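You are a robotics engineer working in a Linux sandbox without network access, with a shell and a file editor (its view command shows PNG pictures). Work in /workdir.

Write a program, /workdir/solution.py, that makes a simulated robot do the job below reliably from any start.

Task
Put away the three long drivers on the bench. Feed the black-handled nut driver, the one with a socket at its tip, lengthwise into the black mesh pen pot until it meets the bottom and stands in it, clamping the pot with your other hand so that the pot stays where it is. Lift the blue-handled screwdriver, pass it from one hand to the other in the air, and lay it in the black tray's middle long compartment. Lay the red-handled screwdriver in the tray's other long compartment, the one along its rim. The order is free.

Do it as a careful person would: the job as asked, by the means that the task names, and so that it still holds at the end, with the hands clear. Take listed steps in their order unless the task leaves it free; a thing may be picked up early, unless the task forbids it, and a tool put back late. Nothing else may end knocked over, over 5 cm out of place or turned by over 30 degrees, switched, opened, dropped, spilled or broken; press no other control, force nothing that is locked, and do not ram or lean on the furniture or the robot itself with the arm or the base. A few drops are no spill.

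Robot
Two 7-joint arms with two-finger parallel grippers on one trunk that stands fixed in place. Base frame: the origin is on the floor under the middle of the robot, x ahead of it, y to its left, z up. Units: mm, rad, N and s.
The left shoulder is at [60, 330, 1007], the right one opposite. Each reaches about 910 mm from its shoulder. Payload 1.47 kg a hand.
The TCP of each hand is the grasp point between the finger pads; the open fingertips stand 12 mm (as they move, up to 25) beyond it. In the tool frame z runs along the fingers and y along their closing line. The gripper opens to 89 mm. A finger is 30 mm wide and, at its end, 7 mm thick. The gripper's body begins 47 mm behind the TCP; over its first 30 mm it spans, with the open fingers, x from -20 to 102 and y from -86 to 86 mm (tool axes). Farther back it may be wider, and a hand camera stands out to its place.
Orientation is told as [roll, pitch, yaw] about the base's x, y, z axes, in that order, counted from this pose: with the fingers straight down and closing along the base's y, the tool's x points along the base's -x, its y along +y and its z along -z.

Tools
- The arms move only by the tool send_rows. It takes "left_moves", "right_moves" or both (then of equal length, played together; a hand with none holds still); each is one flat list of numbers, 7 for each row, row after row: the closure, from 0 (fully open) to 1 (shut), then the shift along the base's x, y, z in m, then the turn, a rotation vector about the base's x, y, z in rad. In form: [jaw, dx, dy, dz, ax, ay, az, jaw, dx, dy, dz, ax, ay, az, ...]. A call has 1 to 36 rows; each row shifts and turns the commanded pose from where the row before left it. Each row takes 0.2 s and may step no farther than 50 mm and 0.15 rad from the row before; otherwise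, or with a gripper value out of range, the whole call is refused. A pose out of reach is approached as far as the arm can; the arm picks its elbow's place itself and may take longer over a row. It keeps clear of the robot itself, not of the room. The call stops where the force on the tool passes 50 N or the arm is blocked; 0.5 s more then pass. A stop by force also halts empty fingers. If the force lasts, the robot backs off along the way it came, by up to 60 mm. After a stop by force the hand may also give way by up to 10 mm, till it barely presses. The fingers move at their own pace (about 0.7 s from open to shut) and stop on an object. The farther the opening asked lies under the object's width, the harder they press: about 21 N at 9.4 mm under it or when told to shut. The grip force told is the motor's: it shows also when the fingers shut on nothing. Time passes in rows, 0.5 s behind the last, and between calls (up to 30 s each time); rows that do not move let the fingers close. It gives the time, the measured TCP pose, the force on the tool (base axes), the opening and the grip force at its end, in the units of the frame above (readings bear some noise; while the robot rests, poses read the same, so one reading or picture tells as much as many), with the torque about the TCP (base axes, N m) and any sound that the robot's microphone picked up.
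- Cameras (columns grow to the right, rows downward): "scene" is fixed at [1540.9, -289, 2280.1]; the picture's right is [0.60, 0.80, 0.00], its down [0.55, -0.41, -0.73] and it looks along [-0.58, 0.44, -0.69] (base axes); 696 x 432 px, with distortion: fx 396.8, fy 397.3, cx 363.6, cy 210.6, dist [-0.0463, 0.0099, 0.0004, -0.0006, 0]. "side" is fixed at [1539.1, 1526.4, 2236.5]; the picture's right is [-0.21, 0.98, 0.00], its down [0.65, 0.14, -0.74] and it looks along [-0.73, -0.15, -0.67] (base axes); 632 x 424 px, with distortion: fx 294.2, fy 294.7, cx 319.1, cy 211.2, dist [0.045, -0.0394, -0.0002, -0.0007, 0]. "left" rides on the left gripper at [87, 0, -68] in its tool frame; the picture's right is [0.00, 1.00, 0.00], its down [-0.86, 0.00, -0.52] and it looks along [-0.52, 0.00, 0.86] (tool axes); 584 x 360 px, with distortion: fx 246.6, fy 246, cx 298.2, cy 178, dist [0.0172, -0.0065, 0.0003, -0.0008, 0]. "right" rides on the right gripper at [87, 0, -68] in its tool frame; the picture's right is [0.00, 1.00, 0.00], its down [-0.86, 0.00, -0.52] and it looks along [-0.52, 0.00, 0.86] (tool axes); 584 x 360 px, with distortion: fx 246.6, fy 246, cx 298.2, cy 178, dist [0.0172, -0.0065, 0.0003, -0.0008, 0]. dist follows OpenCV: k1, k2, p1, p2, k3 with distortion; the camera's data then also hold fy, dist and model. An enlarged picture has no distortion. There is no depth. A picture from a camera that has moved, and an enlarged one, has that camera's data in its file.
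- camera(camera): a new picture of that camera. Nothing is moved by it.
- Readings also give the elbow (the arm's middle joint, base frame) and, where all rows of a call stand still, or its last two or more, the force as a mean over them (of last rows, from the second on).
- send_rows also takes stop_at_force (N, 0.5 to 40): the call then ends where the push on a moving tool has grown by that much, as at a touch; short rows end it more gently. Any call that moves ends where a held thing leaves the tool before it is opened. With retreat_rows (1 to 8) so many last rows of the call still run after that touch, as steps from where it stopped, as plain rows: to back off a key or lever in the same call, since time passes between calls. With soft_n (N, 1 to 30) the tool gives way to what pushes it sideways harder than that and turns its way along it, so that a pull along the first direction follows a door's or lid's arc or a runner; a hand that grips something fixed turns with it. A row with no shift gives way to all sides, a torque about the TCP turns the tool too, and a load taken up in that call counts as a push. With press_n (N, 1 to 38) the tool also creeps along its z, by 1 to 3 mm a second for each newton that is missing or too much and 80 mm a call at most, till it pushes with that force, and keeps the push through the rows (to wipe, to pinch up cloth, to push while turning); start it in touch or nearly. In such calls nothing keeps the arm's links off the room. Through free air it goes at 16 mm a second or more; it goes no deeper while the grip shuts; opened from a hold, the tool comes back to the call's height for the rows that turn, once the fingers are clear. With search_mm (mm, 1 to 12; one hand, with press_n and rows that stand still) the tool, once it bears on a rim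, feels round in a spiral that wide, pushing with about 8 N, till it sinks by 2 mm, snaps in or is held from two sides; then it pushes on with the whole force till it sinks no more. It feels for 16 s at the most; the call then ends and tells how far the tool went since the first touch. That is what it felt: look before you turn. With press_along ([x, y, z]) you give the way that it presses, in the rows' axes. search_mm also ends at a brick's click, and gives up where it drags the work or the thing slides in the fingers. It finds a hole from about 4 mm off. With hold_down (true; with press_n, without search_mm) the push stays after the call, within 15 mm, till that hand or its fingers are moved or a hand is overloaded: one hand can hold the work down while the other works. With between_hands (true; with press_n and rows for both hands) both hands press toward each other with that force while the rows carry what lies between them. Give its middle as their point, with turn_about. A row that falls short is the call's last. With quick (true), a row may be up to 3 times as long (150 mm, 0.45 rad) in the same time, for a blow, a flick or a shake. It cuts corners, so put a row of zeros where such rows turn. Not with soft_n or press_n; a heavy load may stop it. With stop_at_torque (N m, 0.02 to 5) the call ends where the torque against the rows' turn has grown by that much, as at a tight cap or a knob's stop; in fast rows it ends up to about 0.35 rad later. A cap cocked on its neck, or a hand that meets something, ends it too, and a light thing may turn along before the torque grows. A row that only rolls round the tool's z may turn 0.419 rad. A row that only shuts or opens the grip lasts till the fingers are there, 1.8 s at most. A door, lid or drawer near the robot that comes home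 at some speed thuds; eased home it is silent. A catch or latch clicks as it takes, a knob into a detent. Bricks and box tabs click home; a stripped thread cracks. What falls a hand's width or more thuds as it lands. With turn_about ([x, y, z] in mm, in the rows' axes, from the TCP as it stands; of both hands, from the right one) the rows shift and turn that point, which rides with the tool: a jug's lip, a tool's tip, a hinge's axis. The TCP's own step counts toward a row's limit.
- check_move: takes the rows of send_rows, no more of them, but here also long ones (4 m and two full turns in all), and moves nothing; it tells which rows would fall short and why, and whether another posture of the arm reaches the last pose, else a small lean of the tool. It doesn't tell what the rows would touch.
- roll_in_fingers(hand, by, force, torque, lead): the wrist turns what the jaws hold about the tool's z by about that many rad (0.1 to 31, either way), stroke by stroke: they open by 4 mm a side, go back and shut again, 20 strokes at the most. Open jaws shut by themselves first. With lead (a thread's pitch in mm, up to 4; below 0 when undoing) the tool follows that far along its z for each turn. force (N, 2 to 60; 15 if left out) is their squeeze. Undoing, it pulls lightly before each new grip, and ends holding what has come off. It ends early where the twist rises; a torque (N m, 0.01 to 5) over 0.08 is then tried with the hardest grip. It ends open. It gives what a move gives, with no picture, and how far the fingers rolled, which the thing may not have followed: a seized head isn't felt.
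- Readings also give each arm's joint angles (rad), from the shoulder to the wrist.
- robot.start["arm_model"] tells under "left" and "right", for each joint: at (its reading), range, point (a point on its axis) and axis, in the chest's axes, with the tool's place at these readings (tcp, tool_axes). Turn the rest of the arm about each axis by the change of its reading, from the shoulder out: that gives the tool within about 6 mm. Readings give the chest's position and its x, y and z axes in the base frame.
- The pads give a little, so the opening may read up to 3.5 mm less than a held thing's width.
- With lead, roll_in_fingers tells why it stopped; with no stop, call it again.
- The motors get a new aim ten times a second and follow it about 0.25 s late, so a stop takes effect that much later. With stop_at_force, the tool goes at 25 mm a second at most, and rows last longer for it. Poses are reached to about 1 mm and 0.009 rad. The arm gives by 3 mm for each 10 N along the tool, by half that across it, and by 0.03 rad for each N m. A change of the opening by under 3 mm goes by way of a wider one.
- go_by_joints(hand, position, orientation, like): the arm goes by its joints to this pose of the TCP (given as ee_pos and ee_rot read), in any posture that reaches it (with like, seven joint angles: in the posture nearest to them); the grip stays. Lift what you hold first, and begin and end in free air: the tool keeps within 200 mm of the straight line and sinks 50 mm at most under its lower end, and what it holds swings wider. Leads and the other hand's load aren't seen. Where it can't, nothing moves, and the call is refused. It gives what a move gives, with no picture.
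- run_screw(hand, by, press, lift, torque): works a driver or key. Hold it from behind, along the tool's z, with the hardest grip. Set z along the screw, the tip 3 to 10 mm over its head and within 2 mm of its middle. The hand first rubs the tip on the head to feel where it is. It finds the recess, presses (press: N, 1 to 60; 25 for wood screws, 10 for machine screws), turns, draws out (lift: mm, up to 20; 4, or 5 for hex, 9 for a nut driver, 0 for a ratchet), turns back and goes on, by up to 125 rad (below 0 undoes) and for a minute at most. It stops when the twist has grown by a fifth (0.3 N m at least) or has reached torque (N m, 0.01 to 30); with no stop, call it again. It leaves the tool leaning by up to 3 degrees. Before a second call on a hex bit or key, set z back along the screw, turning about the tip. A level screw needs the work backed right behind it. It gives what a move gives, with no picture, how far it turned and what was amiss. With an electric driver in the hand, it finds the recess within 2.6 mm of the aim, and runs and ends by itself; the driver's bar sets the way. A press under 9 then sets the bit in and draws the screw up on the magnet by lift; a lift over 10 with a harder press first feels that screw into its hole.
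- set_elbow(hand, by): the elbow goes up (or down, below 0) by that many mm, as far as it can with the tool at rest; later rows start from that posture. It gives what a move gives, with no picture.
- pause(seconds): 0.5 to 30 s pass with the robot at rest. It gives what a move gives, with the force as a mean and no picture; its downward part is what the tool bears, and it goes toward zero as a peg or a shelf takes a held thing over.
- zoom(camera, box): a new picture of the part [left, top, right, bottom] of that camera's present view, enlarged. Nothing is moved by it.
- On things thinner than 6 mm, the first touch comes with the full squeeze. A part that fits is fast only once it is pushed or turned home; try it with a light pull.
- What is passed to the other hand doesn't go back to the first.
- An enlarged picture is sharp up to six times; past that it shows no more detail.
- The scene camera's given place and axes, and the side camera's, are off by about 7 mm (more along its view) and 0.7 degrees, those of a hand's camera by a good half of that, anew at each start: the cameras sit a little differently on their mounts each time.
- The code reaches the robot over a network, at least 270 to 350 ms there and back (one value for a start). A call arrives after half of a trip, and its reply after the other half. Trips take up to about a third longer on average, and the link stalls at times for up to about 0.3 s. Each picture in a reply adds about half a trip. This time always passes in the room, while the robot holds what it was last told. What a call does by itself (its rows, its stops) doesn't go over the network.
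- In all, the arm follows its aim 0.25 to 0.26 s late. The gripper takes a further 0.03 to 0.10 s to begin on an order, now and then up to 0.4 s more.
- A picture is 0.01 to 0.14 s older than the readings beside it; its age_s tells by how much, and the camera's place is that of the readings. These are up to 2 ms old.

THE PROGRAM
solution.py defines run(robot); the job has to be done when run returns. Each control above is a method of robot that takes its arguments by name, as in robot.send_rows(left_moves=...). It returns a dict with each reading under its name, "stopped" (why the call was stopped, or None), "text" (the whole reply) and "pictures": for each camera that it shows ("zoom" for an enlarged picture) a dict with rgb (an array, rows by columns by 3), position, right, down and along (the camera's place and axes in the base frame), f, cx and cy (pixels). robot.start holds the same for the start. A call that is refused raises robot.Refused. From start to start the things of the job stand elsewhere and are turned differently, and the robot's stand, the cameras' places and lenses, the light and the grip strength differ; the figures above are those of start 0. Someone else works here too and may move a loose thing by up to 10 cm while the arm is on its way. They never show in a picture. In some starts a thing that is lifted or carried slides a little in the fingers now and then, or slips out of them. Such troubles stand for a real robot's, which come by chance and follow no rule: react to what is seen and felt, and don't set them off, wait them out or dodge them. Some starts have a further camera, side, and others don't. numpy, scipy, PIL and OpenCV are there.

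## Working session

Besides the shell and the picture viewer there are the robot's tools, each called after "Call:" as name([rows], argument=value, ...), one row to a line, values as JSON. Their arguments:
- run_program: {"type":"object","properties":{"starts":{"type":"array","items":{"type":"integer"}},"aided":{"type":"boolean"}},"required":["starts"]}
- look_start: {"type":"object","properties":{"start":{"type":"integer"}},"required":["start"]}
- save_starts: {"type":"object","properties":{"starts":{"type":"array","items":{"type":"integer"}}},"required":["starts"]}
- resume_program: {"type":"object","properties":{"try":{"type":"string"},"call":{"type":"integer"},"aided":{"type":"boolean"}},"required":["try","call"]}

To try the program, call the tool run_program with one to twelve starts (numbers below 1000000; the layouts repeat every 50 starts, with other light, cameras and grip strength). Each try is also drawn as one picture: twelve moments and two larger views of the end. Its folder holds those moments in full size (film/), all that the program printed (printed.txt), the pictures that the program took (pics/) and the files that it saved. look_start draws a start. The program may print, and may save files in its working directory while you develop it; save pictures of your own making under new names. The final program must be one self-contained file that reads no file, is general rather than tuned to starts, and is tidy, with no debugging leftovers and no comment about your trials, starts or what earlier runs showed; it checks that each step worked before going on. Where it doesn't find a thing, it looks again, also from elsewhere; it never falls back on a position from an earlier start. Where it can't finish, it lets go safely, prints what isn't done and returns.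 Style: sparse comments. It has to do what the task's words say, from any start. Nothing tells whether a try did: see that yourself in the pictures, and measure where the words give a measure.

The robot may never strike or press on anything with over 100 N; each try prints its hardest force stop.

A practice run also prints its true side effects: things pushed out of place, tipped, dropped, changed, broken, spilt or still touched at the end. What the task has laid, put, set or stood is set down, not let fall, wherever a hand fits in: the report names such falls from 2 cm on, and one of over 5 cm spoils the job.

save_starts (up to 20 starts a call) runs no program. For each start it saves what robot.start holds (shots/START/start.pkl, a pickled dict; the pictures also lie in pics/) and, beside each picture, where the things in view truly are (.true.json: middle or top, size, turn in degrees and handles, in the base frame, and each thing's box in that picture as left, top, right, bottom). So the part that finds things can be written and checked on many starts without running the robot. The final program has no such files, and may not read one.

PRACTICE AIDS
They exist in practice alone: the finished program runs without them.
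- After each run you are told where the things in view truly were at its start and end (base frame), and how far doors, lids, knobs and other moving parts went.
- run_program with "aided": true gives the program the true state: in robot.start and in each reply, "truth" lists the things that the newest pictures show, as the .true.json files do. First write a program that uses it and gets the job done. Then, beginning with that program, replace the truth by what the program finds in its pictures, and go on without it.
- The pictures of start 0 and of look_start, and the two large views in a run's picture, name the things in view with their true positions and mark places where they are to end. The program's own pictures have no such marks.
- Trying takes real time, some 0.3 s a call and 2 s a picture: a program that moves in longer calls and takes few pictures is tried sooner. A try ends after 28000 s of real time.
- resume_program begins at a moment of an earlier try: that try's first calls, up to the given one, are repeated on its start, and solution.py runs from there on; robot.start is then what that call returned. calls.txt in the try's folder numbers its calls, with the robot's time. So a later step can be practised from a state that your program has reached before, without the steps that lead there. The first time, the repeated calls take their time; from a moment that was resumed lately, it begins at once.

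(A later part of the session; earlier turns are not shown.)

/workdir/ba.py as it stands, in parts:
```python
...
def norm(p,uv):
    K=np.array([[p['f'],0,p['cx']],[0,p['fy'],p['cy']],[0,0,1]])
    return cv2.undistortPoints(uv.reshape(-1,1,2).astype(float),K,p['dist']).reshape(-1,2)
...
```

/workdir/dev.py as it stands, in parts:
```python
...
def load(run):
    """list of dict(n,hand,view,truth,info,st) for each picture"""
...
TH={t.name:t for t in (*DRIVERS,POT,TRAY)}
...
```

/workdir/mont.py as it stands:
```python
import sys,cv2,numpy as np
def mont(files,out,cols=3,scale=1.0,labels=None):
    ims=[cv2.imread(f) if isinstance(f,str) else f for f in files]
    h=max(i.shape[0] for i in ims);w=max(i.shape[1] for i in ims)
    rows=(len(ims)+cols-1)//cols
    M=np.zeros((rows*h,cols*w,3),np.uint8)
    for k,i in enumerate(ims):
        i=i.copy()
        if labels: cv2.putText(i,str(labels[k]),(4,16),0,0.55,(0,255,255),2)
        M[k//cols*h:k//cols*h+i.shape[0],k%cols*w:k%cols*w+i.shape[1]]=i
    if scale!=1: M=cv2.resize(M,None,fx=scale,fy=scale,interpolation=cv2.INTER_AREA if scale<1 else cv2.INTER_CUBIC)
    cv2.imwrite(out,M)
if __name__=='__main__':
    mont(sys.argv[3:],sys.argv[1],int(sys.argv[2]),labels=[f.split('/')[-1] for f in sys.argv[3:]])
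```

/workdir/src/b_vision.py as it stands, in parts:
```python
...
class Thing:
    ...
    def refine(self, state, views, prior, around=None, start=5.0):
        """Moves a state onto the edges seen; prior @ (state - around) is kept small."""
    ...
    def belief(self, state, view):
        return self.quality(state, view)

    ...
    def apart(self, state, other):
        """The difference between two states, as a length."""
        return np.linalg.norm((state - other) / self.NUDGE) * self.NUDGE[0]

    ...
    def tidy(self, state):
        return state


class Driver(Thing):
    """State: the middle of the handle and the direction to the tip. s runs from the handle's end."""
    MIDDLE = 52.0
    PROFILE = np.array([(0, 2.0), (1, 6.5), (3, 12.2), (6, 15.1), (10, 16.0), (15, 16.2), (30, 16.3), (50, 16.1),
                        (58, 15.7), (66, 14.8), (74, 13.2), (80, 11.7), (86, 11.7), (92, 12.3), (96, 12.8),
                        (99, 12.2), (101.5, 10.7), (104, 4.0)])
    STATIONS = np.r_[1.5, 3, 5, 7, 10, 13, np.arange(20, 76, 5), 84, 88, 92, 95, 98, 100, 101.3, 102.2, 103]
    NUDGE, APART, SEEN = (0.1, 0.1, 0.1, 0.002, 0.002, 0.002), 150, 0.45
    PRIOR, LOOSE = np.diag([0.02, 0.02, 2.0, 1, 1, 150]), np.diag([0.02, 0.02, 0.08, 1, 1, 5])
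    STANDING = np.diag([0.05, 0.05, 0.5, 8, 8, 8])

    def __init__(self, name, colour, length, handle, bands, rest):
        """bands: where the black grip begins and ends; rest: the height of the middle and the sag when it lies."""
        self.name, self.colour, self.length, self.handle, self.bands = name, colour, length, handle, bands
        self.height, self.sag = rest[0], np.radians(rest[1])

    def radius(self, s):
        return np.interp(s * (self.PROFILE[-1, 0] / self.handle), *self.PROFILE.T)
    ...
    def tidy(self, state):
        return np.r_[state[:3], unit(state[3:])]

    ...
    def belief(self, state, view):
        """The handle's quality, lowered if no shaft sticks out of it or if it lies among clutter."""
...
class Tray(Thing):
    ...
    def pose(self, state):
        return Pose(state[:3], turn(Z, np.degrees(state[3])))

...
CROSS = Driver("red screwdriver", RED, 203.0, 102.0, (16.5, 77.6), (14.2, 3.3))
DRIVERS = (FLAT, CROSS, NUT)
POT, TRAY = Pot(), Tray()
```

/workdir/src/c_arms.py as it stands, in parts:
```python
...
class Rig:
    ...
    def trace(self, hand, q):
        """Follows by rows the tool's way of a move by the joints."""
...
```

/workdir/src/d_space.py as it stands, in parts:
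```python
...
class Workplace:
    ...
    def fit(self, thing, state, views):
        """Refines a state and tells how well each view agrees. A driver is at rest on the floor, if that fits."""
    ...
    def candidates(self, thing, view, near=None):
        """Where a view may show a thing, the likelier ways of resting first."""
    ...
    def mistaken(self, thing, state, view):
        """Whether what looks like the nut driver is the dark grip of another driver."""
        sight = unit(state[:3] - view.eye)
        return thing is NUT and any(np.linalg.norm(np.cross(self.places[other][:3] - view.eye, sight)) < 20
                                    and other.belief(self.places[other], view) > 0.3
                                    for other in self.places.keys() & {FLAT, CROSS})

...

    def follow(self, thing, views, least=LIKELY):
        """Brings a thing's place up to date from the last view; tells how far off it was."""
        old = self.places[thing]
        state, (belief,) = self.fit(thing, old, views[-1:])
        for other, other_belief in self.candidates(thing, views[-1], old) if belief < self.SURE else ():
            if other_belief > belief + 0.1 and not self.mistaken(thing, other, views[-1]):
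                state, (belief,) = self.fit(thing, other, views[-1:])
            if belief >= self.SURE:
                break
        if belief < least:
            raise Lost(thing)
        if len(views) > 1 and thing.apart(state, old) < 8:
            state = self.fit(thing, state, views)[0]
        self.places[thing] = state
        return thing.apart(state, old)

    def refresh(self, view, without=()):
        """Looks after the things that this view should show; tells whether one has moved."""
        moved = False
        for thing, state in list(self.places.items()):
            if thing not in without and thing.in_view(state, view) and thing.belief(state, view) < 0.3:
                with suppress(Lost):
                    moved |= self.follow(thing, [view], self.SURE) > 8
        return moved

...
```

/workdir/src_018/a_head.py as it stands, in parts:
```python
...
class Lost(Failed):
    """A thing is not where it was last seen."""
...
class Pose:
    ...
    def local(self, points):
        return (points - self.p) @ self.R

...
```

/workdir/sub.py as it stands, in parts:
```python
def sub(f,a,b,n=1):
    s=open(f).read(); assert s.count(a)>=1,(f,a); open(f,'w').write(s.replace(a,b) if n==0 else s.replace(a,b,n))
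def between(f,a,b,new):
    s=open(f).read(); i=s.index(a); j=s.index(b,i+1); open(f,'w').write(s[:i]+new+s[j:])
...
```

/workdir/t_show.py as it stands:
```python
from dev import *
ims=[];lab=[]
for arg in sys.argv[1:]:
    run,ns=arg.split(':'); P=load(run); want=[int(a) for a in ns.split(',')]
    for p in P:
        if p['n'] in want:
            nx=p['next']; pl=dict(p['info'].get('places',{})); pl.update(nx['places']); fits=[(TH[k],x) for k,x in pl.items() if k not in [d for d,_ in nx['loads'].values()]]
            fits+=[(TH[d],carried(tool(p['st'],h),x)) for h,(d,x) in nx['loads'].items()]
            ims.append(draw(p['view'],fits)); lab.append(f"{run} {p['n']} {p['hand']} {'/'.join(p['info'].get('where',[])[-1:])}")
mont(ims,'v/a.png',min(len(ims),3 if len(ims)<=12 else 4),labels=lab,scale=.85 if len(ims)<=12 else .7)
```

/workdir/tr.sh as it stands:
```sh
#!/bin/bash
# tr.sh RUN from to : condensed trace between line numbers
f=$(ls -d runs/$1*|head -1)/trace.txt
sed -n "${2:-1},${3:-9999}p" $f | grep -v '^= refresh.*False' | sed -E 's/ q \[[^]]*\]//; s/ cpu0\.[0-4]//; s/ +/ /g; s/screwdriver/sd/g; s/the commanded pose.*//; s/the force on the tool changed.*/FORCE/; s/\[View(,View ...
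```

```bash
cd /workdir; python t_show.py 022_start128:40,43,46,48,52,55,58,60,64; ls runs/022_start128 runs/022_start128/film | head -40
```

```text
runs/022_start128:
calls.txt
film
film.png
log.pkl
pics
printed.txt
solution.py
trace.txt

runs/022_start128/film:
00_0s.png
01_42s.png
02_67s.png
03_107s.png
04_152s.png
05_219s.png
06_273s.png
07_380s.png
08_523s.png
09_684s.png
10_761s.png
11_853s.png
```

View /workdir/v/a.png

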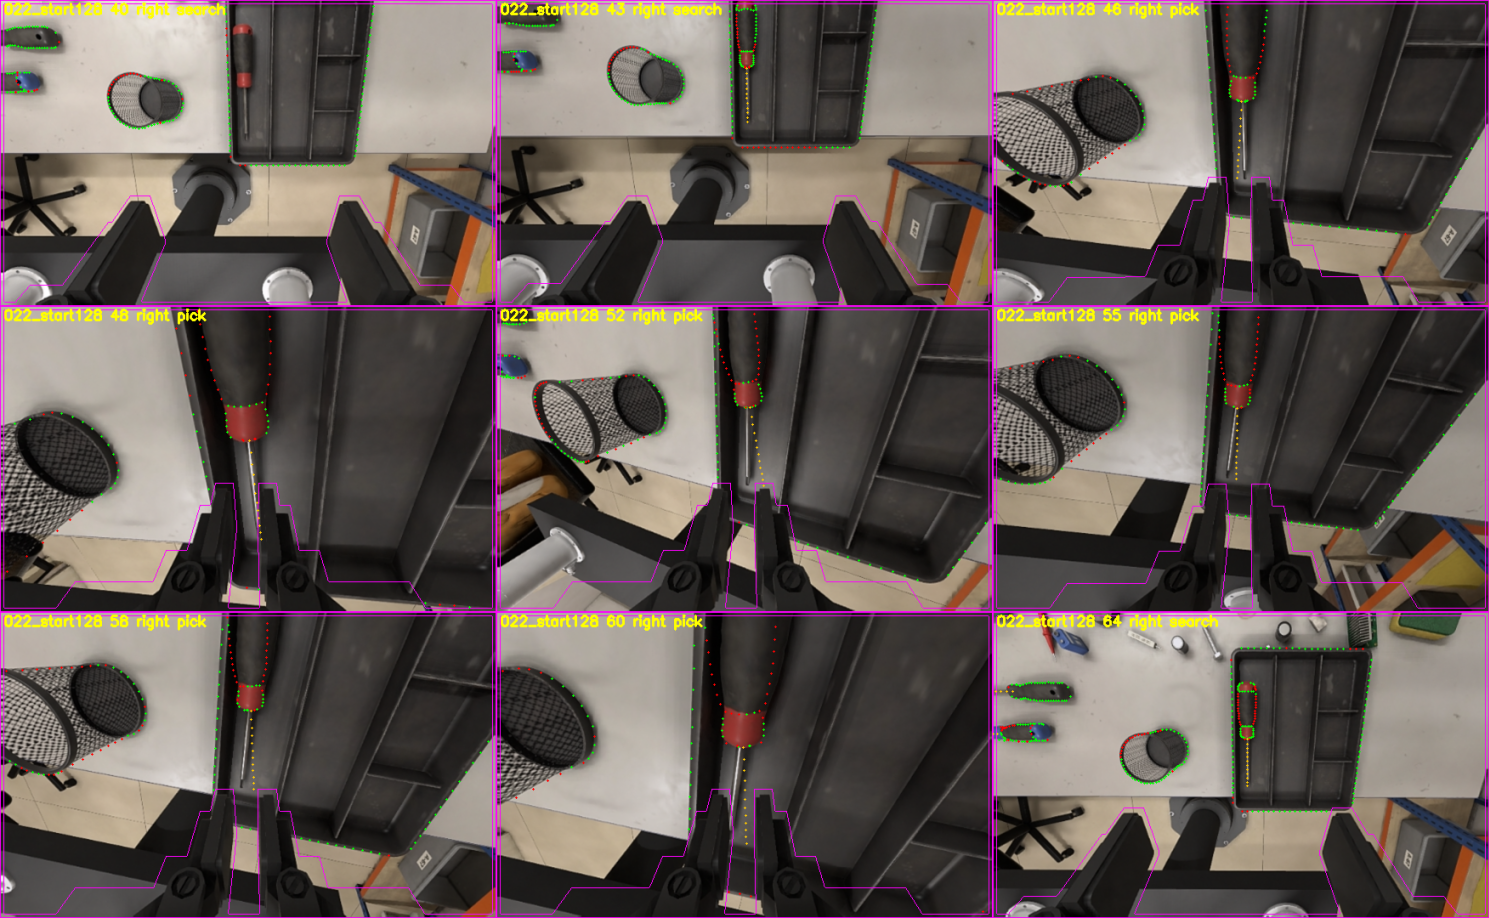

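```bash
cd /workdir; cat dev.py; cat > t_q.py <<'E'
from dev import *
P=load('022_start128')
for p in P:
    if p['n'] in (40,43,46,48,52,55,58,60,64):
        tr=[t for t in p['st'].get('truth',[]) if 'phill' in str(t).lower() or 'red' in str(t).lower()]
        print(p['n'], str(tr)[:600])
E
python t_q.py | head -5
```

```text
import glob,json,pickle,time,sys
src=''.join(open(f).read() for f in sorted(glob.glob('/workdir/src/[a-y]_*.py')))
exec(compile(src,'sol','exec'),globals())
np.set_printoptions(precision=2,suppress=True,linewidth=170)
from mont import mont
def tool(st,h): return Pose(st[h+'_ee_pos'],Rotation.from_euler('xyz',st[h+'_ee_rot']).as_matrix()@FINGERS_DOWN)
def grippers(st): return [(tool(st,h),st[h+'_width']) for h in HANDS]
NAMES={'nut driver':NUT,'flat screwdriver':FLAT,'cross screwdriver':CROSS,'pen pot':POT,'tool tray':TRAY}
def truth_of(lst):
    T={}
    for t in lst:
        th=NAMES.get(t['name'])
        if th is None: continue
        if 'top' in t:
            if t['size'][1]>60 and TRAY not in T: T[TRAY]=np.array([t['top'][0],t['top'][1]-4,750,np.radians(t['yaw'])])
            continue
        c=np.array(t['centre'],float); a=heading(np.radians(float(t['yaw'])))
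        if th is POT: T[th]=c-49*Z
        elif th is TRAY: T[th]=np.r_[c[:2],750,np.radians(t['yaw'])]
        else: T[th]=np.r_[c+a*(52-t['size'][0]/2),a]
    return T
def truth(s):
    return truth_of([t for f in glob.glob(f'/workdir/shots/{s}/pics/*.true.json') for t in json.load(open(f))['things']])
def draw(view,fits,k=1):
    im=cv2.resize(np.clip(view.rgb,0,255).astype(np.uint8)[...,::-1],None,fx=k,fy=k,interpolation=cv2.INTER_CUBIC)
    cs,_=cv2.findContours((view.clear<.5).astype(np.uint8),cv2.RETR_LIST,cv2.CHAIN_APPROX_SIMPLE)
    cv2.drawContours(im,[(c*k).astype(np.int32) for c in cs],-1,(255,0,255),1)
    for th,st in fits:
        if st is None: continue
        uv,n,f,w,seen=th.measure(st,view,3)
        for p,ff,ww,s in zip(uv,f,w,seen):
            if s: cv2.circle(im,tuple(((p+.5)*k).astype(int)),1,(0,255,0) if ww>.3 and abs(ff)<1.5 else (0,0,255),-1)
        if isinstance(th,Driver):
            p=view.project(th.point(st,np.linspace(104,th.length,12)))
            for q in p: cv2.circle(im,tuple(((np.clip(q,-99,2000)+.5)*k).astype(int)),1,(0,200,255),-1)
    return im
def load(run):
    """list of dict(n,hand,view,truth,info,st) for each picture"""
    L=pickle.load(open(glob.glob(f'/workdir/runs/{run}*/log.pkl')[0],'rb')); st=L[0][2]; out=[]
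    cams={h:HandCamera(st['pictures'][h]) for h in HANDS}
    offs=[e[3]['offs'] for e in L if e[3]][-1]
    for h in HANDS: cams[h].offset=offs[h]
    for n,(name,k,r,info) in enumerate(L):
        if name in('camera','start'):
            for h in HANDS:
                if h in r['pictures']:
                    out.append(dict(n=n,hand=h,view=View(r['pictures'][h],cams[h],grippers(st)),raw=r.get('truth',[]),truth=truth_of(r.get('truth',[])),info=info or {},st=st,next=L[n+1][3] if n+1<len(L) else info))
        else: st=r
    return out
def rectify(view,state,span=(-15,240),half=30,k=4):
    """picture resampled on the plane through the axis facing the camera"""
    s=np.arange(span[0],span[1],1/k); t=np.arange(-half,half,1/k)
    a=state[3:]; side=np.cross(a,across(view.eye-state[:3],a))
    P=state[:3]+(s[None,:,None]-52)*a+t[:,None,None]*side
    return np.clip(sample(view.rgb,view.project(P)),0,255).astype(np.uint8)[...,::-1].copy()
TH={t.name:t for t in (*DRIVERS,POT,TRAY)}
def job_at(run,n):
    L=pickle.load(open(glob.glob(f'/workdir/runs/{run}*/log.pkl')[0],'rb'))
    class R: start=L[0][2]; Refused=KeyError
    j=Job(R); j.rig.now=[e[2] for e in L[:n+1] if e[0]!='camera'][-1]; info=L[min(n+1,len(L)-1)][3]
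    j.places={TH[k]:x for k,x in info['places'].items()}; j.loads={h:(TH[d],x) for h,(d,x) in info['loads'].items()}
    return j
40 []
43 []
46 []
48 []
52 []
```

```bash
cd /workdir; cat > t_q.py <<'E'
from dev import *
P=load('022_start128')
for p in P:
    if p['n'] in (40,43,46,48,52,55,58,60,64):
        print(p['n'], p['truth'].get(CROSS), [t for t in p['raw'] if 'cross' in t['name']])
E
python t_q.py; cat t_intray.py | head -40
```

```text
40 [ 594.99 -226.87  764.     -1.      0.02    0.  ] [{'name': 'cross screwdriver', 'centre': [545.0, -226.0, 764.0], 'size': [204.0, 34.0, 31.0], 'yaw': 179.0, 'tilt': 137, 'foot_top_z': [731.0, 798.0], 'handles': [[601.0, -228.0, 771.0]]}]
43 [ 594.99 -226.87  764.     -1.      0.02    0.  ] [{'name': 'cross screwdriver', 'centre': [545.0, -226.0, 764.0], 'size': [204.0, 34.0, 31.0], 'yaw': 179.0, 'tilt': 137, 'foot_top_z': [731.0, 798.0], 'handles': [[601.0, -228.0, 771.0]]}]
46 [ 594.99 -226.87  764.     -1.      0.02    0.  ] [{'name': 'cross screwdriver', 'centre': [545.0, -226.0, 764.0], 'size': [204.0, 34.0, 31.0], 'yaw': 179.0, 'tilt': 137, 'foot_top_z': [731.0, 798.0], 'handles': [[601.0, -228.0, 771.0]]}]
48 [ 594.99 -226.87  764.     -1.      0.02    0.  ] [{'name': 'cross screwdriver', 'centre': [545.0, -226.0, 764.0], 'size': [204.0, 34.0, 31.0], 'yaw': 179.0, 'tilt': 137, 'foot_top_z': [731.0, 798.0], 'handles': [[601.0, -228.0, 771.0]]}]
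52 [ 594.99 -226.87  764.     -1.      0.02    0.  ] [{'name': 'cross screwdriver', 'centre': [545.0, -226.0, 764.0], 'size': [204.0, 34.0, 31.0], 'yaw': 179.0, 'tilt': 137, 'foot_top_z': [731.0, 798.0], 'handles': [[601.0, -228.0, 771.0]]}]
55 [ 594.99 -226.87  764.     -1.      0.02    0.  ] [{'name': 'cross screwdriver', 'centre': [545.0, -226.0, 764.0], 'size': [204.0, 34.0, 31.0], 'yaw': 179.0, 'tilt': 137, 'foot_top_z': [731.0, 798.0], 'handles': [[601.0, -228.0, 771.0]]}]
58 [ 594.99 -226.87  764.     -1.      0.02    0.  ] [{'name': 'cross screwdriver', 'centre': [545.0, -226.0, 764.0], 'size': [204.0, 34.0, 31.0], 'yaw': 179.0, 'tilt': 137, 'foot_top_z': [731.0, 798.0], 'handles': [[601.0, -228.0, 771.0]]}]
60 [ 594.99 -226.87  764.     -1.      0.02    0.  ] [{'name': 'cross screwdriver', 'centre': [545.0, -226.0, 764.0], 'size': [204.0, 34.0, 31.0], 'yaw': 179.0, 'tilt': 137, 'foot_top_z': [731.0, 798.0], 'handles': [[601.0, -228.0, 771.0]]}]
64 [ 594.99 -226.87  764.     -1.      0.02    0.  ] [{'name': 'cross screwdriver', 'centre': [545.0, -226.0, 764.0], 'size': [204.0, 34.0, 31.0], 'yaw': 179.0, 'tilt': 137, 'foot_top_z': [731.0, 798.0], 'handles': [[601.0, -228.0, 771.0]]}]
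from dev import *
for run in sys.argv[1:]:
    for p in load(run):
        if p['info'].get('where',[''])[-1:] in(['inspect'],['search']):
            T=p['truth']; o=[]
            for d in (FLAT,CROSS):
                if d in T and TRAY in T and (np.abs(TRAY.pose(T[TRAY]).local(T[d][:3])[:2])<TRAY.HALF).all():
                    x,q=d.find(p['view'],754,T[d])
                    o.append((d.name[:4],round(q,2),None if x is None else (x-T[d])[:3].round(1)))
            if o: print(run,p['n'],p['info']['where'][-1],round(p['view'].eye[2]-750),o)
```

```bash
cd /workdir; cat sub.py; cat > t_q.py <<'E'
from dev import *
P=load('022_start128')
old=np.array([596.29,-227.13,768.14,-1,0,-0.06]); old=CROSS.tidy(old)
for p in P:
    if p['n'] in (46,48,52,55,58,60):
        v=p['view']
        print(p['n'],'old',round(CROSS.belief(old,v),2))
        for pr,st in (([.3,.3,1,40,40,100],4),([.3,.3,2,100,100,150],4),([.1,.1,2,150,150,150],5),([.1,.1,2,150,150,150],7)):
            s=CROSS.refine(old,[v],np.diag(pr),start=st); print('   ',s,round(CROSS.belief(s,v),2))
E
python t_q.py
```

```text
def sub(f,a,b,n=1):
    s=open(f).read(); assert s.count(a)>=1,(f,a); open(f,'w').write(s.replace(a,b) if n==0 else s.replace(a,b,n))
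def between(f,a,b,new):
    s=open(f).read(); i=s.index(a); j=s.index(b,i+1); open(f,'w').write(s[:i]+new+s[j:])
H,V,A,S,J,D=['/workdir/src/'+x for x in('a_head.py','b_vision.py','c_arms.py','d_space.py','e_job.py','z_dev.py')]
46 old 0.41
    [ 594.62 -227.07  768.57   -1.      0.     -0.06] 0.66
    [ 594.59 -226.9   768.25   -1.      0.     -0.06] 0.66
    [ 594.55 -227.05  768.23   -1.      0.     -0.06] 0.66
    [ 594.53 -226.9   768.24   -1.      0.     -0.06] 0.66
48 old 0.18
    [ 594.23 -226.74  769.01   -1.     -0.     -0.06] 0.33
    [ 594.07 -227.08  768.38   -1.     -0.     -0.06] 0.36
    [ 594.07 -227.46  768.39   -1.     -0.     -0.06] 0.42
    [ 594.07 -227.77  768.38   -1.     -0.     -0.06] 0.39
52 old 0.33
    [ 594.44 -226.34  768.61   -1.     -0.     -0.06] 0.56
    [ 594.36 -226.2   768.26   -1.     -0.     -0.06] 0.56
    [ 594.3  -226.22  768.24   -1.     -0.     -0.06] 0.56
    [ 594.3  -226.19  768.24   -1.     -0.     -0.06] 0.56
55 old 0.31
    [ 594.56 -227.12  768.46   -1.     -0.     -0.06] 0.51
    [ 594.56 -227.22  768.22   -1.     -0.     -0.06] 0.51
    [ 594.49 -227.2   768.21   -1.     -0.     -0.06] 0.51
    [ 594.4  -227.19  768.21   -1.     -0.     -0.06] 0.51
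58 old 0.36
    [ 594.51 -227.47  768.66   -1.      0.01   -0.06] 0.63
    [ 594.43 -227.1   768.27   -1.      0.     -0.06] 0.64
    [ 594.37 -227.01  768.26   -1.      0.     -0.06] 0.64
    [ 594.38 -227.07  768.26   -1.      0.     -0.06] 0.63
60 old 0.17
    [ 594.21 -227.98  769.23   -1.      0.02   -0.05] 0.41
    [ 593.93 -228.39  768.35   -1.      0.     -0.06] 0.28
    [ 593.99 -228.34  768.34   -1.      0.     -0.06] 0.31
    [ 593.99 -228.38  768.33   -1.      0.     -0.06] 0.31
```

```bash
cd /workdir; cat > t_q.py <<'E'
from dev import *
import os
# every follow of a driver in pick views: free result against the kept result and the truth
rows=[]
for run in sorted(glob.glob('runs/02[0-2]_*')+glob.glob('runs/019_*')):
    name=os.path.basename(run)
    L=pickle.load(open(run+'/log.pkl','rb')); txt=open(run+'/trace.txt').read().split('\n')
    want={}
    for i,l in enumerate(txt):
        if ' camera ' in l and i+1<len(txt) and ('follow(' in txt[i+1]):
            d=[t for t in DRIVERS if 'follow('+t.name in txt[i+1]]
            if d: want[int(l.split()[0])]=d[0]
    for p in load(name+'/../'+name):
        if p['n'] in want and p['info'].get('where',[''])[-1] in('pick','inspect'):
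            d=want[p['n']]
            if d.name not in p['info']['places']: continue
            old=p['info']['places'][d.name]; v=p['view']
            rows.append(dict(run=name,n=p['n'],d=d.name,old=old,where=p['info']['where'][-1],truth=p['truth'].get(d),new=p['next']['places'].get(d.name)))
            r=rows[-1]; k=d.refine(old,[v],np.diag([.1,.1,1,150,150,150]),start=5); r['kept']=k; r['bk']=d.belief(k,v)
            r['bn']=d.belief(r['new'],v) if r['new'] is not None else 0
            tr=p['info']['places'].get('tray'); r['intray']=tr is not None and (np.abs(TRAY.pose(tr).local(old[:3])[:2])<TRAY.HALF).all()
pickle.dump(rows,open('follows.pkl','wb')); print(len(rows))
E
time python t_q.py
```

```text
498
real	0m48.072s
user	0m44.416s
sys	0m5.241s
```

```bash
cd /workdir; cat > t_q2.py <<'E'
from dev import *
R=pickle.load(open('follows.pkl','rb'))
def err(x,t):
    if x is None or t is None: return None
    return (round(float(np.linalg.norm((x-t)[:2])),1), round(float(np.degrees(np.arctan2(np.cross(t[3:],x[3:])[2],t[3:5]@x[3:5]))),1), round(x[2]-750))
n=0
for r in R:
    d=TH[r['d']]
    if r['new'] is None: continue
    if d.apart(r['new'],r['kept'])>4 or r['bn']<0.66:
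        print(r['run'][2:],r['n'],r['d'][:4],r['where'][:4],'T' if r['intray'] else '-', 'new',err(r['new'],r['truth']),round(r['bn'],2),'kept',err(r['kept'],r['truth']),round(r['bk'],2)); n+=1
print(n)
E
python t_q2.py | grep -v 'start128' | head -100
```

```text
9_start26 34 blue pick - new (1.2, 0.2, 14) 0.9 kept (61.5, 0.2, 14) 0.0
9_start29 34 blue pick - new (3.3, 0.3, 18) 0.72 kept (78.9, -1.3, 12) 0.0
9_start29 38 blue pick - new (0.6, -0.4, 12) 1.0 kept (0.8, 0.2, 18) 1.0
9_start29 89 blue pick - new (2.0, 1.1, 12) 0.99 kept (0.9, 0.1, 19) 0.82
9_start29 123 blue pick - new (1.3, 0.8, 12) 0.98 kept (1.3, 1.3, 19) 0.79
9_start29 214 blue pick - new (1.5, -0.8, 12) 0.93 kept (1.7, 0.0, 17) 0.82
9_start30 33 blue pick - new (211.9, 30.8, 15) 0.0 kept (211.7, 30.8, 15) 0.0
9_start31 10 red  pick - new (0.3, -0.9, 14) 0.97 kept (84.2, -2.0, 14) 0.0
9_start32 10 red  pick - new (85.2, -1.0, 14) 0.0 kept (84.0, -1.0, 14) 0.0
9_start32 49 nut  pick - new (0.6, -0.3, 15) 0.55 kept (107.9, -9.6, 45) 0.0
0_start37 34 blue pick - new (2.3, 4.5, 14) 0.82 kept (83.3, 2.0, 13) 0.0
0_start41 34 blue pick - new (0.6, -0.4, 14) 1.0 kept (46.1, 7.1, 30) 0.0
0_start41 39 blue pick - new (11.9, -0.1, 18) 0.93 kept (111.1, -5.6, 13) 0.0
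0_start44 151 nut  pick - new (50.0, 6.3, 177) 0.56 kept (50.5, 1.4, 194) 0.0
0_start45 10 red  pick - new (3.9, -1.2, 25) 0.84 kept (85.9, 2.4, 13) 0.0
0_start45 14 red  pick - new (1.8, 1.1, 14) 0.93 kept (2.4, -0.8, 23) 0.79
0_start46 10 red  pick - new (2.1, 3.4, 15) 0.73 kept (61.2, -1.5, 14) 0.0
1_start48 72 nut  pick - new (1.2, -0.3, 13) 0.97 kept (14.7, -2.6, 28) 0.01
1_start49 34 blue pick - new (88.9, -0.5, 15) 0.0 kept (88.9, -0.5, 15) 0.0
1_start53 34 blue pick - new (0.7, -0.4, 14) 0.91 kept (89.3, -1.7, 14) 0.0
1_start58 34 blue pick - new (0.9, -0.9, 14) 0.9 kept (82.4, 2.7, 14) 0.0
1_start66 10 red  pick - new (0.4, -0.4, 15) 0.85 kept (78.7, 1.7, 15) 0.0
1_start82 10 red  pick - new (0.3, -0.1, 14) 0.94 kept (75.7, 0.2, 14) 0.0
1_start83 24 red  pick - new (0.8, 0.2, 14) 0.78 kept (49.0, 2.3, 14) 0.0
2_start101 36 red  pick - new (0.9, 3.7, 51) 0.95 kept (5.2, 4.1, 30) 0.0
2_start101 175 nut  pick - new (148.8, -156.5, 13) 0.0 kept (153.7, -156.6, 13) 0.0
2_start101 197 nut  pick - new (58.9, -9.9, 177) 0.46 kept (59.3, -167.6, 177) 0.48
2_start101 199 nut  pick - new (58.9, -9.9, 177) 0.5 kept (60.9, -4.6, 176) 0.51
2_start101 218 nut  pick - new (58.7, -9.2, 177) 0.46 kept (59.9, -166.4, 177) 0.45
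2_start101 220 nut  pick - new (67.0, -14.3, 175) 0.42 kept (60.4, -4.1, 177) 0.51
2_start101 224 nut  pick - new (55.3, 169.0, 176) 0.53 kept (58.1, -13.1, 177) 0.46
2_start101 227 nut  pick - new (57.7, 173.7, 177) 0.47 kept (57.4, 170.6, 177) 0.48
2_start101 229 nut  pick - new (59.1, 164.0, 177) 0.52 kept (59.6, 160.2, 177) 0.51
2_start104 34 blue pick - new (91.7, -0.7, 14) 0.0 kept (91.7, -0.7, 14) 0.0
2_start110 26 red  pick T new (0.8, -1.0, 18) 0.62 kept (1.0, -0.9, 18) 0.62
2_start110 28 red  pick T new (0.7, -0.7, 18) 0.48 kept (0.9, -0.9, 19) 0.48
2_start110 42 red  pick T new (0.6, -2.3, 18) 0.46 kept (1.9, 1.3, 18) 0.46
2_start110 44 red  pick T new (0.8, -1.8, 18) 0.45 kept (1.0, -2.2, 18) 0.44
2_start113 10 red  pick - new (3.3, 1.5, 18) 0.92 kept (89.9, -2.5, 14) 0.0
2_start116 10 red  pick - new (2.2, 0.1, 12) 0.84 kept (80.1, 7.9, 12) 0.0
2_start119 34 blue pick - new (1.3, 3.1, 14) 0.57 kept (46.1, 2.8, 14) 0.0
2_start122 28 red  pick T new (0.6, -0.6, 17) 0.45 kept (0.6, -0.4, 17) 0.45
2_start122 42 red  pick T new (0.5, 0.3, 16) 0.49 kept (0.4, 0.4, 18) 0.46
2_start125 10 red  pick - new (0.3, 0.6, 15) 0.77 kept (79.7, 2.2, 14) 0.0
106
```

```bash
cd /workdir; cat runs/022_start101/printed.txt; grep -n "pick(\|^!\|follow(nut\|identify(nut" runs/022_start101/trace.txt | grep -v plan_pick | cut -c1-150 | sed -n 12,60p; python t_show.py 022_start101:175,197,199,218,220,224,227,229
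```

```text
FORCED lay [ 423. -125.  946.]
Setback: the red screwdriver has slipped out of the right hand.
FORCED lay [ 417. -158.  951.]
Setback: the red screwdriver has slipped out of the right hand.
Setback: the blue screwdriver has slipped out of the left hand.
FORCED lay [ 506. -320.  817.]
Setback: the blue screwdriver has slipped out of the right hand.
Setback: the nut driver has slipped out of the left hand.
Setback: the nut driver has slipped out of the left hand.
Setback: the nut driver is not where it was.
Setback: the nut driver is not where it was.
150:> pick(blue screwdriver,{'left': 0},{89.0: 0, 33.0: 1, 124.0: 7})
195:! lay(right) Slipped('the blue screwdriver has slipped out of the right hand')
196:! stow(blue screwdriver) Slipped('the blue screwdriver has slipped out of the right hand')
207:> pick(blue screwdriver,{'right': 0},{89.0: 0, 33.0: 1, 55.0: 2, 124.0: 5})
217:! follow(red screwdriver,[View],0.66) Lost('the red screwdriver is not where it was')
250:> pick(nut driver,{'left': 0, 'right': 3},{33.0: 0, 55.0: 1, 89.0: 3, 124.0: 8})
256:= follow(nut driver,[View]) -> 3.08 [530.12 158.07 762.64   0.01   1.    -0.04] cpu0.0
257:! follow(red screwdriver,[View],0.66) Lost('the red screwdriver is not where it was')
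261:= follow(nut driver,[View,View]) -> 0.25 [529.96 158.2  762.76   0.01   1.    -0.04] cpu0.0
267:! pick(nut driver,{'left': 0, 'right': 3},{33.0: 0, 55.0: 1, 89.0: 3, 124.0: 8}) Slipped('the nut driver has slipped out of the left hand')
268:! stand() Slipped('the nut driver has slipped out of the left hand')
276:= identify(nut driver,[View]) -> True [525.68 151.97 762.61  -0.     1.    -0.04] cpu1.2
279:> pick(nut driver,{'left': 0, 'right': 3},{33.0: 0, 55.0: 1, 89.0: 3, 124.0: 8})
284:= follow(nut driver,[View]) -> 0.92 [526.2  152.71 762.59  -0.     1.    -0.04] cpu0.0
285:! follow(red screwdriver,[View],0.66) Lost('the red screwdriver is not where it was')
289:= follow(nut driver,[View,View]) -> 0.23 [526.23 152.84 762.77   0.     1.    -0.04] cpu0.0
313:! feed(left) Slipped('the nut driver has slipped out of the left hand')
314:! stand() Slipped('the nut driver has slipped out of the left hand')
324:= identify(nut driver,[View]) -> True [303.51 -13.91 762.54   0.04  -1.    -0.04] cpu1.3
327:> pick(nut driver,{'left': 0, 'right': 3},{33.0: 0, 55.0: 1, 89.0: 3, 124.0: 8})
333:! follow(nut driver,[View]) Lost('the nut driver is not where it was')
334:! pick(nut driver,{'left': 0, 'right': 3},{33.0: 0, 55.0: 1, 89.0: 3, 124.0: 8}) Lost('the nut driver is not where it was')
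335:! stand() Lost('the nut driver is not where it was')
342:! follow(nut driver,[View],0.66) Lost('the nut driver is not where it was')
344:= identify(nut driver,[View]) -> False [303.51 -13.91 762.54   0.04  -1.    -0.04] cpu1.0
350:! follow(nut driver,[View],0.66) Lost('the nut driver is not where it was')
352:= identify(nut driver,[View,View]) -> False [303.51 -13.91 762.54   0.04  -1.    -0.04] cpu9.0
356:! follow(nut driver,[View],0.66) Lost('the nut driver is not where it was')
358:= identify(nut driver,[View,View]) -> False [303.51 -13.91 762.54   0.04  -1.    -0.04] cpu11.7
362:! follow(nut driver,[View],0.66) Lost('the nut driver is not where it was')
364:= identify(nut driver,[View,View]) -> False [303.51 -13.91 762.54   0.04  -1.    -0.04] cpu11.7
369:! follow(nut driver,[View],0.66) Lost('the nut driver is not where it was')
371:= identify(nut driver,[View,View]) -> True [459.28 -22.09 927.05   0.    -0.03  -1.  ] cpu12.5
374:> pick(nut driver,{'left': 0, 'right': 3},{33.0: 0, 55.0: 1, 89.0: 3, 124.0: 8})
380:= follow(nut driver,[View]) -> 3.26 [458.35 -23.19 926.83   0.02   0.03  -1.  ] cpu0.2
384:! follow(nut driver,[View,View]) Lost('the nut driver is not where it was')
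385:! pick(nut driver,{'left': 0, 'right': 3},{33.0: 0, 55.0: 1, 89.0: 3, 124.0: 8}) Lost('the nut driver is not where it was')
386:! stand() Lost('the nut driver is not where it was')
394:= identify(nut driver,[View]) -> False [458.35 -23.19 926.83   0.02   0.03  -1.  ] cpu1.6
399:! follow(nut driver,[View],0.66) Lost('the nut driver is not where it was')
401:= identify(nut driver,[View,View]) -> False [458.35 -23.19 926.83   0.02   0.03  -1.  ] cpu13.5
406:= identify(nut driver,[View,View]) -> False [458.35 -23.19 926.83   0.02   0.03  -1.  ] cpu13.3
412:= identify(nut driver,[View,View]) -> True [459.44 -22.07 927.06   0.    -0.03  -1.  ] cpu13.1
415:> pick(nut driver,{'left': 0, 'right': 3},{33.0: 0, 55.0: 1, 89.0: 3, 124.0: 8})
421:= follow(nut driver,[View]) -> 3.44 [458.26 -23.37 926.81   0.02   0.03  -1.  ] cpu0.2
425:= follow(nut driver,[View,View]) -> 10.86 [462.84 -16.26 925.07   0.09   0.13  -0.99] cpu0.2
431:= follow(nut driver,[View]) -> 16.47 [456.68 -26.41 926.22  -0.03  -0.06  -1.  ] cpu0.2
437:= follow(nut driver,[View]) -> 3.57 [457.7  -24.23 926.71  -0.01  -0.01  -1.  ] cpu0.2
441:= follow(nut driver,[View,View]) -> 1.52 [458.51 -23.05 926.59  -0.01  -0.02  -1.  ] cpu0.2
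```

View /workdir/v/a.png

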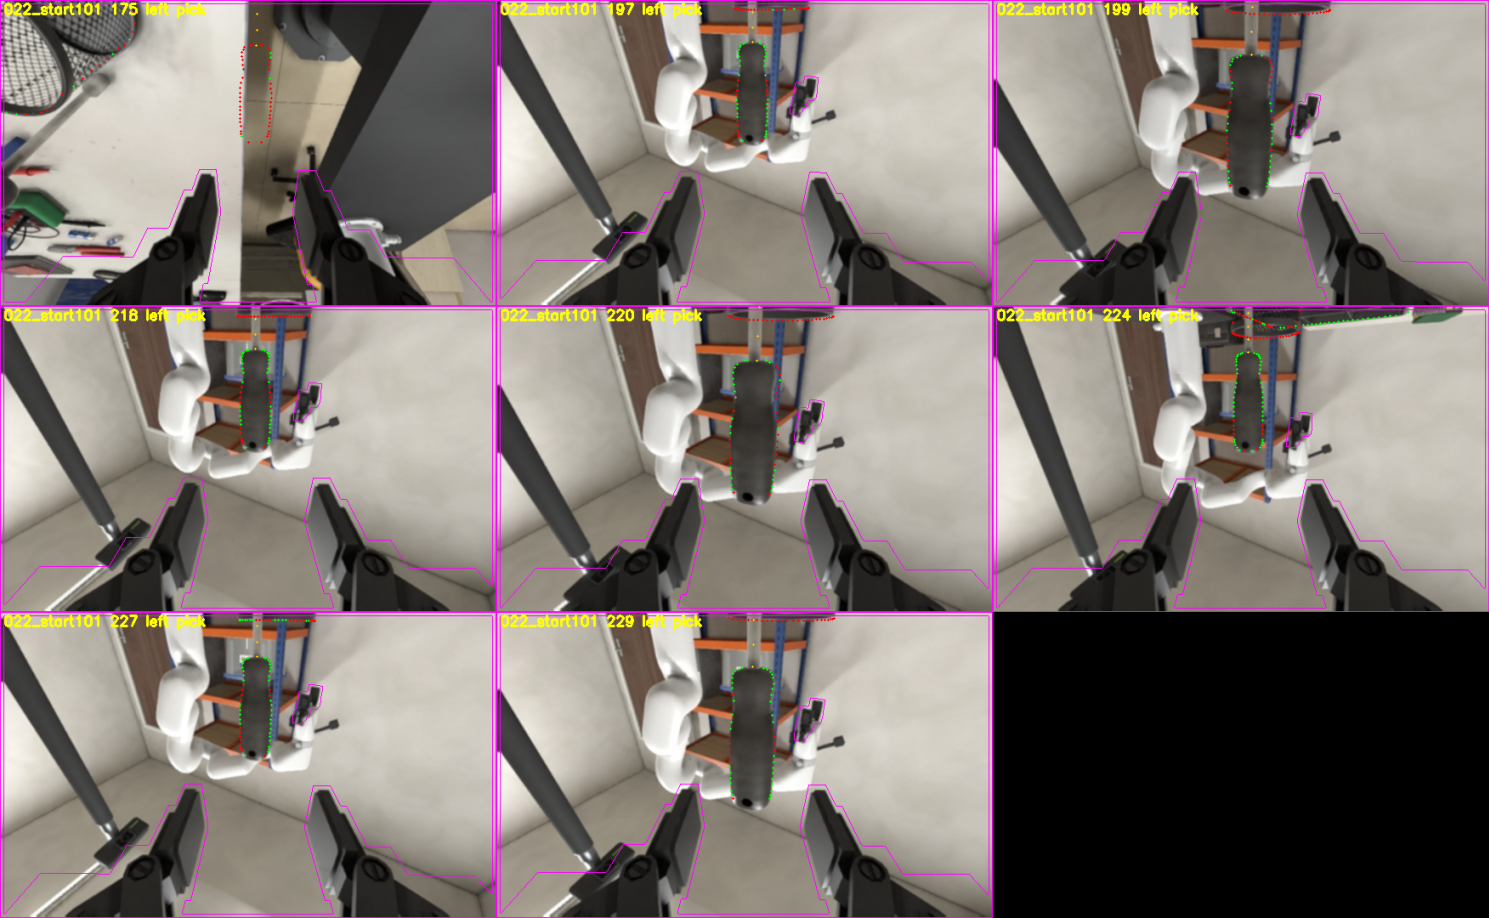

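```bash
cd /workdir; python t_q2.py | grep 'start128' | head -24; ./tr.sh 019_start29 1 400 150 | grep -n "^!\|pick(blue" | grep -v plan_ | cut -c1-150; cat runs/019_start29/printed.txt
```

```text
2_start128 22 red  pick T new (0.8, 2.7, 18) 0.66 kept (0.6, 2.4, 18) 0.66
2_start128 24 red  pick T new (0.9, 2.7, 18) 0.48 kept (0.9, 2.8, 19) 0.48
2_start128 46 red  pick T new (3.0, -2.9, 18) 0.6 kept (0.4, 1.2, 19) 0.66
2_start128 48 red  pick T new (2.8, 2.0, 30) 0.55 kept (2.8, -2.9, 19) 0.33
2_start128 52 red  pick T new (1.8, 10.7, 36) 0.55 kept (3.8, 2.0, 30) 0.63
2_start128 55 red  pick T new (4.9, 8.2, 18) 0.53 kept (6.9, 10.7, 36) 0.45
2_start128 58 red  pick T new (5.9, 10.2, 18) 0.58 kept (4.7, 8.3, 18) 0.59
2_start128 60 red  pick T new (4.1, 9.9, 31) 0.5 kept (6.6, 10.3, 19) 0.41
2_start128 75 red  pick T new (3.0, -3.1, 18) 0.59 kept (0.8, 1.8, 18) 0.65
2_start128 77 red  pick T new (3.7, 0.5, 32) 0.48 kept (3.1, -3.1, 19) 0.3
2_start128 81 red  pick T new (9.8, 16.1, 18) 0.45 kept (5.0, 0.5, 32) 0.63
2_start128 84 red  pick T new (2.4, -1.4, 18) 0.61 kept (9.3, 16.1, 18) 0.39
2_start128 87 red  pick T new (3.5, -4.1, 18) 0.6 kept (1.7, -1.4, 19) 0.63
2_start128 89 red  pick T new (2.4, 2.2, 30) 0.56 kept (3.5, -4.0, 19) 0.33
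2_start128 104 red  pick T new (3.1, -3.1, 18) 0.6 kept (0.7, 1.6, 18) 0.64
2_start128 106 red  pick T new (3.2, 1.4, 30) 0.54 kept (3.0, -3.1, 19) 0.3
2_start128 110 red  pick T new (7.1, 11.4, 18) 0.54 kept (4.2, 1.4, 31) 0.64
2_start128 113 red  pick T new (6.2, 10.5, 18) 0.59 kept (6.5, 11.3, 18) 0.6
2_start128 115 red  pick T new (4.1, 9.8, 31) 0.47 kept (6.6, 10.5, 19) 0.39
2_start128 119 red  pick T new (9.0, 14.8, 18) 0.54 kept (3.5, 9.7, 31) 0.53
2_start128 133 red  pick T new (6.0, 9.9, 18) 0.56 kept (3.2, 5.6, 18) 0.6
2_start128 135 red  pick T new (4.1, 9.7, 31) 0.5 kept (5.9, 10.0, 19) 0.38
2_start128 139 red  pick T new (8.9, 15.2, 18) 0.5 kept (3.2, 9.7, 31) 0.52
2_start128 142 red  pick T new (4.9, 8.7, 18) 0.63 kept (8.9, 15.1, 18) 0.39
23:! follow(blue sd,,0.66) Lost('the blue sd is not where it was')
54:> pick(blue sd,{'left': 0},{89.0: 0, 33.0: 1, 124.0: 7})
108:! lay(right) Lost('the tray is not where it was')
109:! stow(blue sd) Lost('the tray is not where it was')
125:! lay(right) Lost('the tray is not where it was')
126:! stow(blue sd) Lost('the tray is not where it was')
143:> pick(blue sd,{'right': 0},{89.0: 0, 33.0: 1, 55.0: 2, 124.0: 5})
168:! lay(right) Lost('the tray is not where it was')
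169:! stow(blue sd) Lost('the tray is not where it was')
185:! lay(right) Lost('the tray is not where it was')
186:! stow(blue sd) Lost('the tray is not where it was')
203:> pick(blue sd,{'right': 0},{89.0: 0, 33.0: 1, 55.0: 2, 124.0: 5})
217:! follow(nut driver,,0.66) Lost('the nut driver is not where it was')
223:! pick(blue sd,{'right': 0},{89.0: 0, 33.0: 1, 55.0: 2, 124.0: 5}) Slipped('the blue sd has slipped out of the right hand')
224:! stow(blue sd) Slipped('the blue sd has slipped out of the right hand')
234:> pick(blue sd,{'right': 0},{89.0: 0, 33.0: 1, 55.0: 2, 124.0: 5})
247:! pick(blue sd,{'right': 0},{89.0: 0, 33.0: 1, 55.0: 2, 124.0: 5}) Slipped('the blue sd has slipped out of the right hand')
248:! stow(blue sd) Slipped('the blue sd has slipped out of the right hand')
259:> pick(blue sd,{'right': 0},{89.0: 0, 33.0: 1, 55.0: 2, 124.0: 5})
280:! lay(right) Lost('the tray is not where it was')
281:! stow(blue sd) Lost('the tray is not where it was')
360:> pick(blue sd,{'right': 0},{89.0: 0, 33.0: 1, 55.0: 2, 124.0: 5})
Setback: the tray is not where it was.
Setback: the tray is not where it was.
Setback: the tray is not where it was.
Setback: the tray is not where it was.
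Setback: the blue screwdriver has slipped out of the right hand.
Setback: the blue screwdriver has slipped out of the right hand.
Setback: the tray is not where it was.
Setback: the tray is not where it was.
Setback: the tray is not where it was.
Setback: the tray is not where it was.
```

```bash
cd /workdir; python - <<'E'
from sub import *
between(S,'    def follow(self, thing, views, least=LIKELY):','    def refresh(','''    def follow(self, thing, views, least=LIKELY):
        """Brings a thing's place up to date from the last view; tells how far off it was."""
        old, view = self.places[thing], views[-1]
        state, (belief,) = self.fit(thing, old, [view])
        for other, other_belief in self.candidates(thing, view, old) if belief < self.SURE else ():
            if other_belief > belief + 0.1 and not self.mistaken(thing, other, view):
                state, (belief,) = self.fit(thing, other, [view])
            if belief >= self.SURE:
                break
        # A driver of which little stands out is rather taken to have kept its height and direction.
        kept = thing.refine(old, views, thing.KEPT) if thing in DRIVERS and belief < self.SURE else None
        if kept is not None and thing.belief(kept, view) > max(belief - 0.3, 0.27):
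            state = kept
        elif belief < least:
            raise Lost(thing)
        elif len(views) > 1 and thing.apart(state, old) < 8:
            state = self.fit(thing, state, views)[0]
        self.places[thing] = state
        return thing.apart(state, old)

''')
sub(V,"    STANDING = np.diag([0.05, 0.05, 0.5, 8, 8, 8])","    STANDING, KEPT = np.diag([0.05, 0.05, 0.5, 8, 8, 8]), np.diag([0.1, 0.1, 1.5, 150, 150, 150])")
E
for r in 113 116; do cat runs/022_start$r/printed.txt; ./tr.sh 022_start$r 1 400 130 | grep -A9 "^> hand_over" | head -24; done; grep -h "hand_over" -A3 runs/02[01]*/trace.txt | grep "go_b left" | awk '{print $5,$6,$7,$8}' | tr -d '[]w' | head -40 | paste - - - -
```

```text
FORCED lay [ 449. -292.  898.]
Setback: the red screwdriver has slipped out of the right hand.
Setback: the red screwdriver is not where it was.
FORCED hand_over [500. 165. 914.]
Setback: the blue screwdriver has slipped out of the left hand.
Setback: the blue screwdriver was not found.
Setback: the blue screwdriver was not found.
FORCED feed [ 489.   10. 1005.]
Setback: the nut driver has slipped out of the left hand.
Setback: the blue screwdriver was not found.
Setback: the blue screwdriver was not found.
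Not done: the blue screwdriver has not been set down in its place.
> hand_over(left)
 72 send right t168 [ 379.9 -519.8 1049.1] w 27.3 60.0 F [-0.3, -0.7, 0.0] g 0.1 
 73 go_b left t177 [482.5 191. 944.6] w 0.1 60.0 F [0.0, -0.6, -1.4] g 21.4 
! hand_over(left) Slipped('the blue sd has slipped out of the left hand')
! stow(blue sd) Slipped('the blue sd has slipped out of the left hand')
> withdraw()
> search(blue sd)
 74 send left t179 [482.5 191. 944.6] w 88.8 60.0 F [0.1, 0.1, 0.3] g 0.1 
 75 go_b left t182 [ 418.8 191. 1089.4] w 88.8 60.0 F [0.3, 0.3, -0.3] g 0.0 
 76 camera left
FORCED lay [ 553. -191.  817.]
Setback: the red screwdriver has slipped out of the right hand.
FORCED lay [ 549. -192.  812.]
Setback: the red screwdriver has slipped out of the right hand.
FORCED hand_over [476. 180. 969.]
Setback: the blue screwdriver has slipped out of the right hand.
Setback: the blue screwdriver was not found.
Setback: the blue screwdriver was not found.
Setback: the blue screwdriver was not found.
Setback: the blue screwdriver was not found.
Not done: the blue screwdriver has not been set down in its place.
> hand_over(left)
 87 send right t190 [ 379.6 -519.8 1048.2] w 27.2 60.0 F [-0.1, 0.5, 0.0] g 0.2 
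 88 go_b left t193 [514.5 194.2 968.2] w 27.2 60.0 F [0.7, 0.1, -0.7] g 28.2 
 89 go_b right t196 [459.6 46.1 968.3] w 27.2 60.0 F [0.4, 0.1, -0.5] g 0.1 
 90 camera left
 91 camera right
= check_load(left,) -> 6.42 [-38.2 0. 14.34 1. -0. 0.04]
 92 send right t200 [455.4 115.1 967.3] w 27.2 60.0 F [0.1, 0.6, 0.1] g 0.1 
 93 camera left
 94 camera right
491.6 197.6 920. 	479.5 245.5 922.9 	534.1 123.9 918.5 	440.9 309.3 948.7 
470.4 269.1 920.8 	 452.6 467.8 1054.5	531.8 398.2 976. 	493.8 -84.9 989.6 
438.9 239.4 946.5 	475.6 267.2 918.7 	516.3 193.3 967.8 	452. 217.9 926.1 
495.4 129.4 918.7 	433.4 176.5 936.2 	518.6 197.5 918.5 	407.7 52.5 927. 
518. 53.4 918.8 	449.4 199. 970.2 	429.5 350.9 924.4 	469.2 265.2 919.9 
540.4 353. 919.4 	502.5 278.9 917.7 	569.2 161.6 917.7 	658.1 128.8 920. 
501.1 184.4 928.7 	567.8 194.8 919.3 	509. 214.3 920.6 	425.8 271.5 945.1 
518.9 197.6 969.1 	460.2 413.2 913.5 	496.6 294.5 906.3 	413.9 109.3 932.6 
445.9 -83.1 918.9 	499.3 262.8 969.5 	516.3 196.2 970.2 	482.9 130.5 920.2 
443.7 270.9 970.7 	480.9 148.8 928.7 	542.1 124.6 919.6 	485. 197.6 919.8 
```

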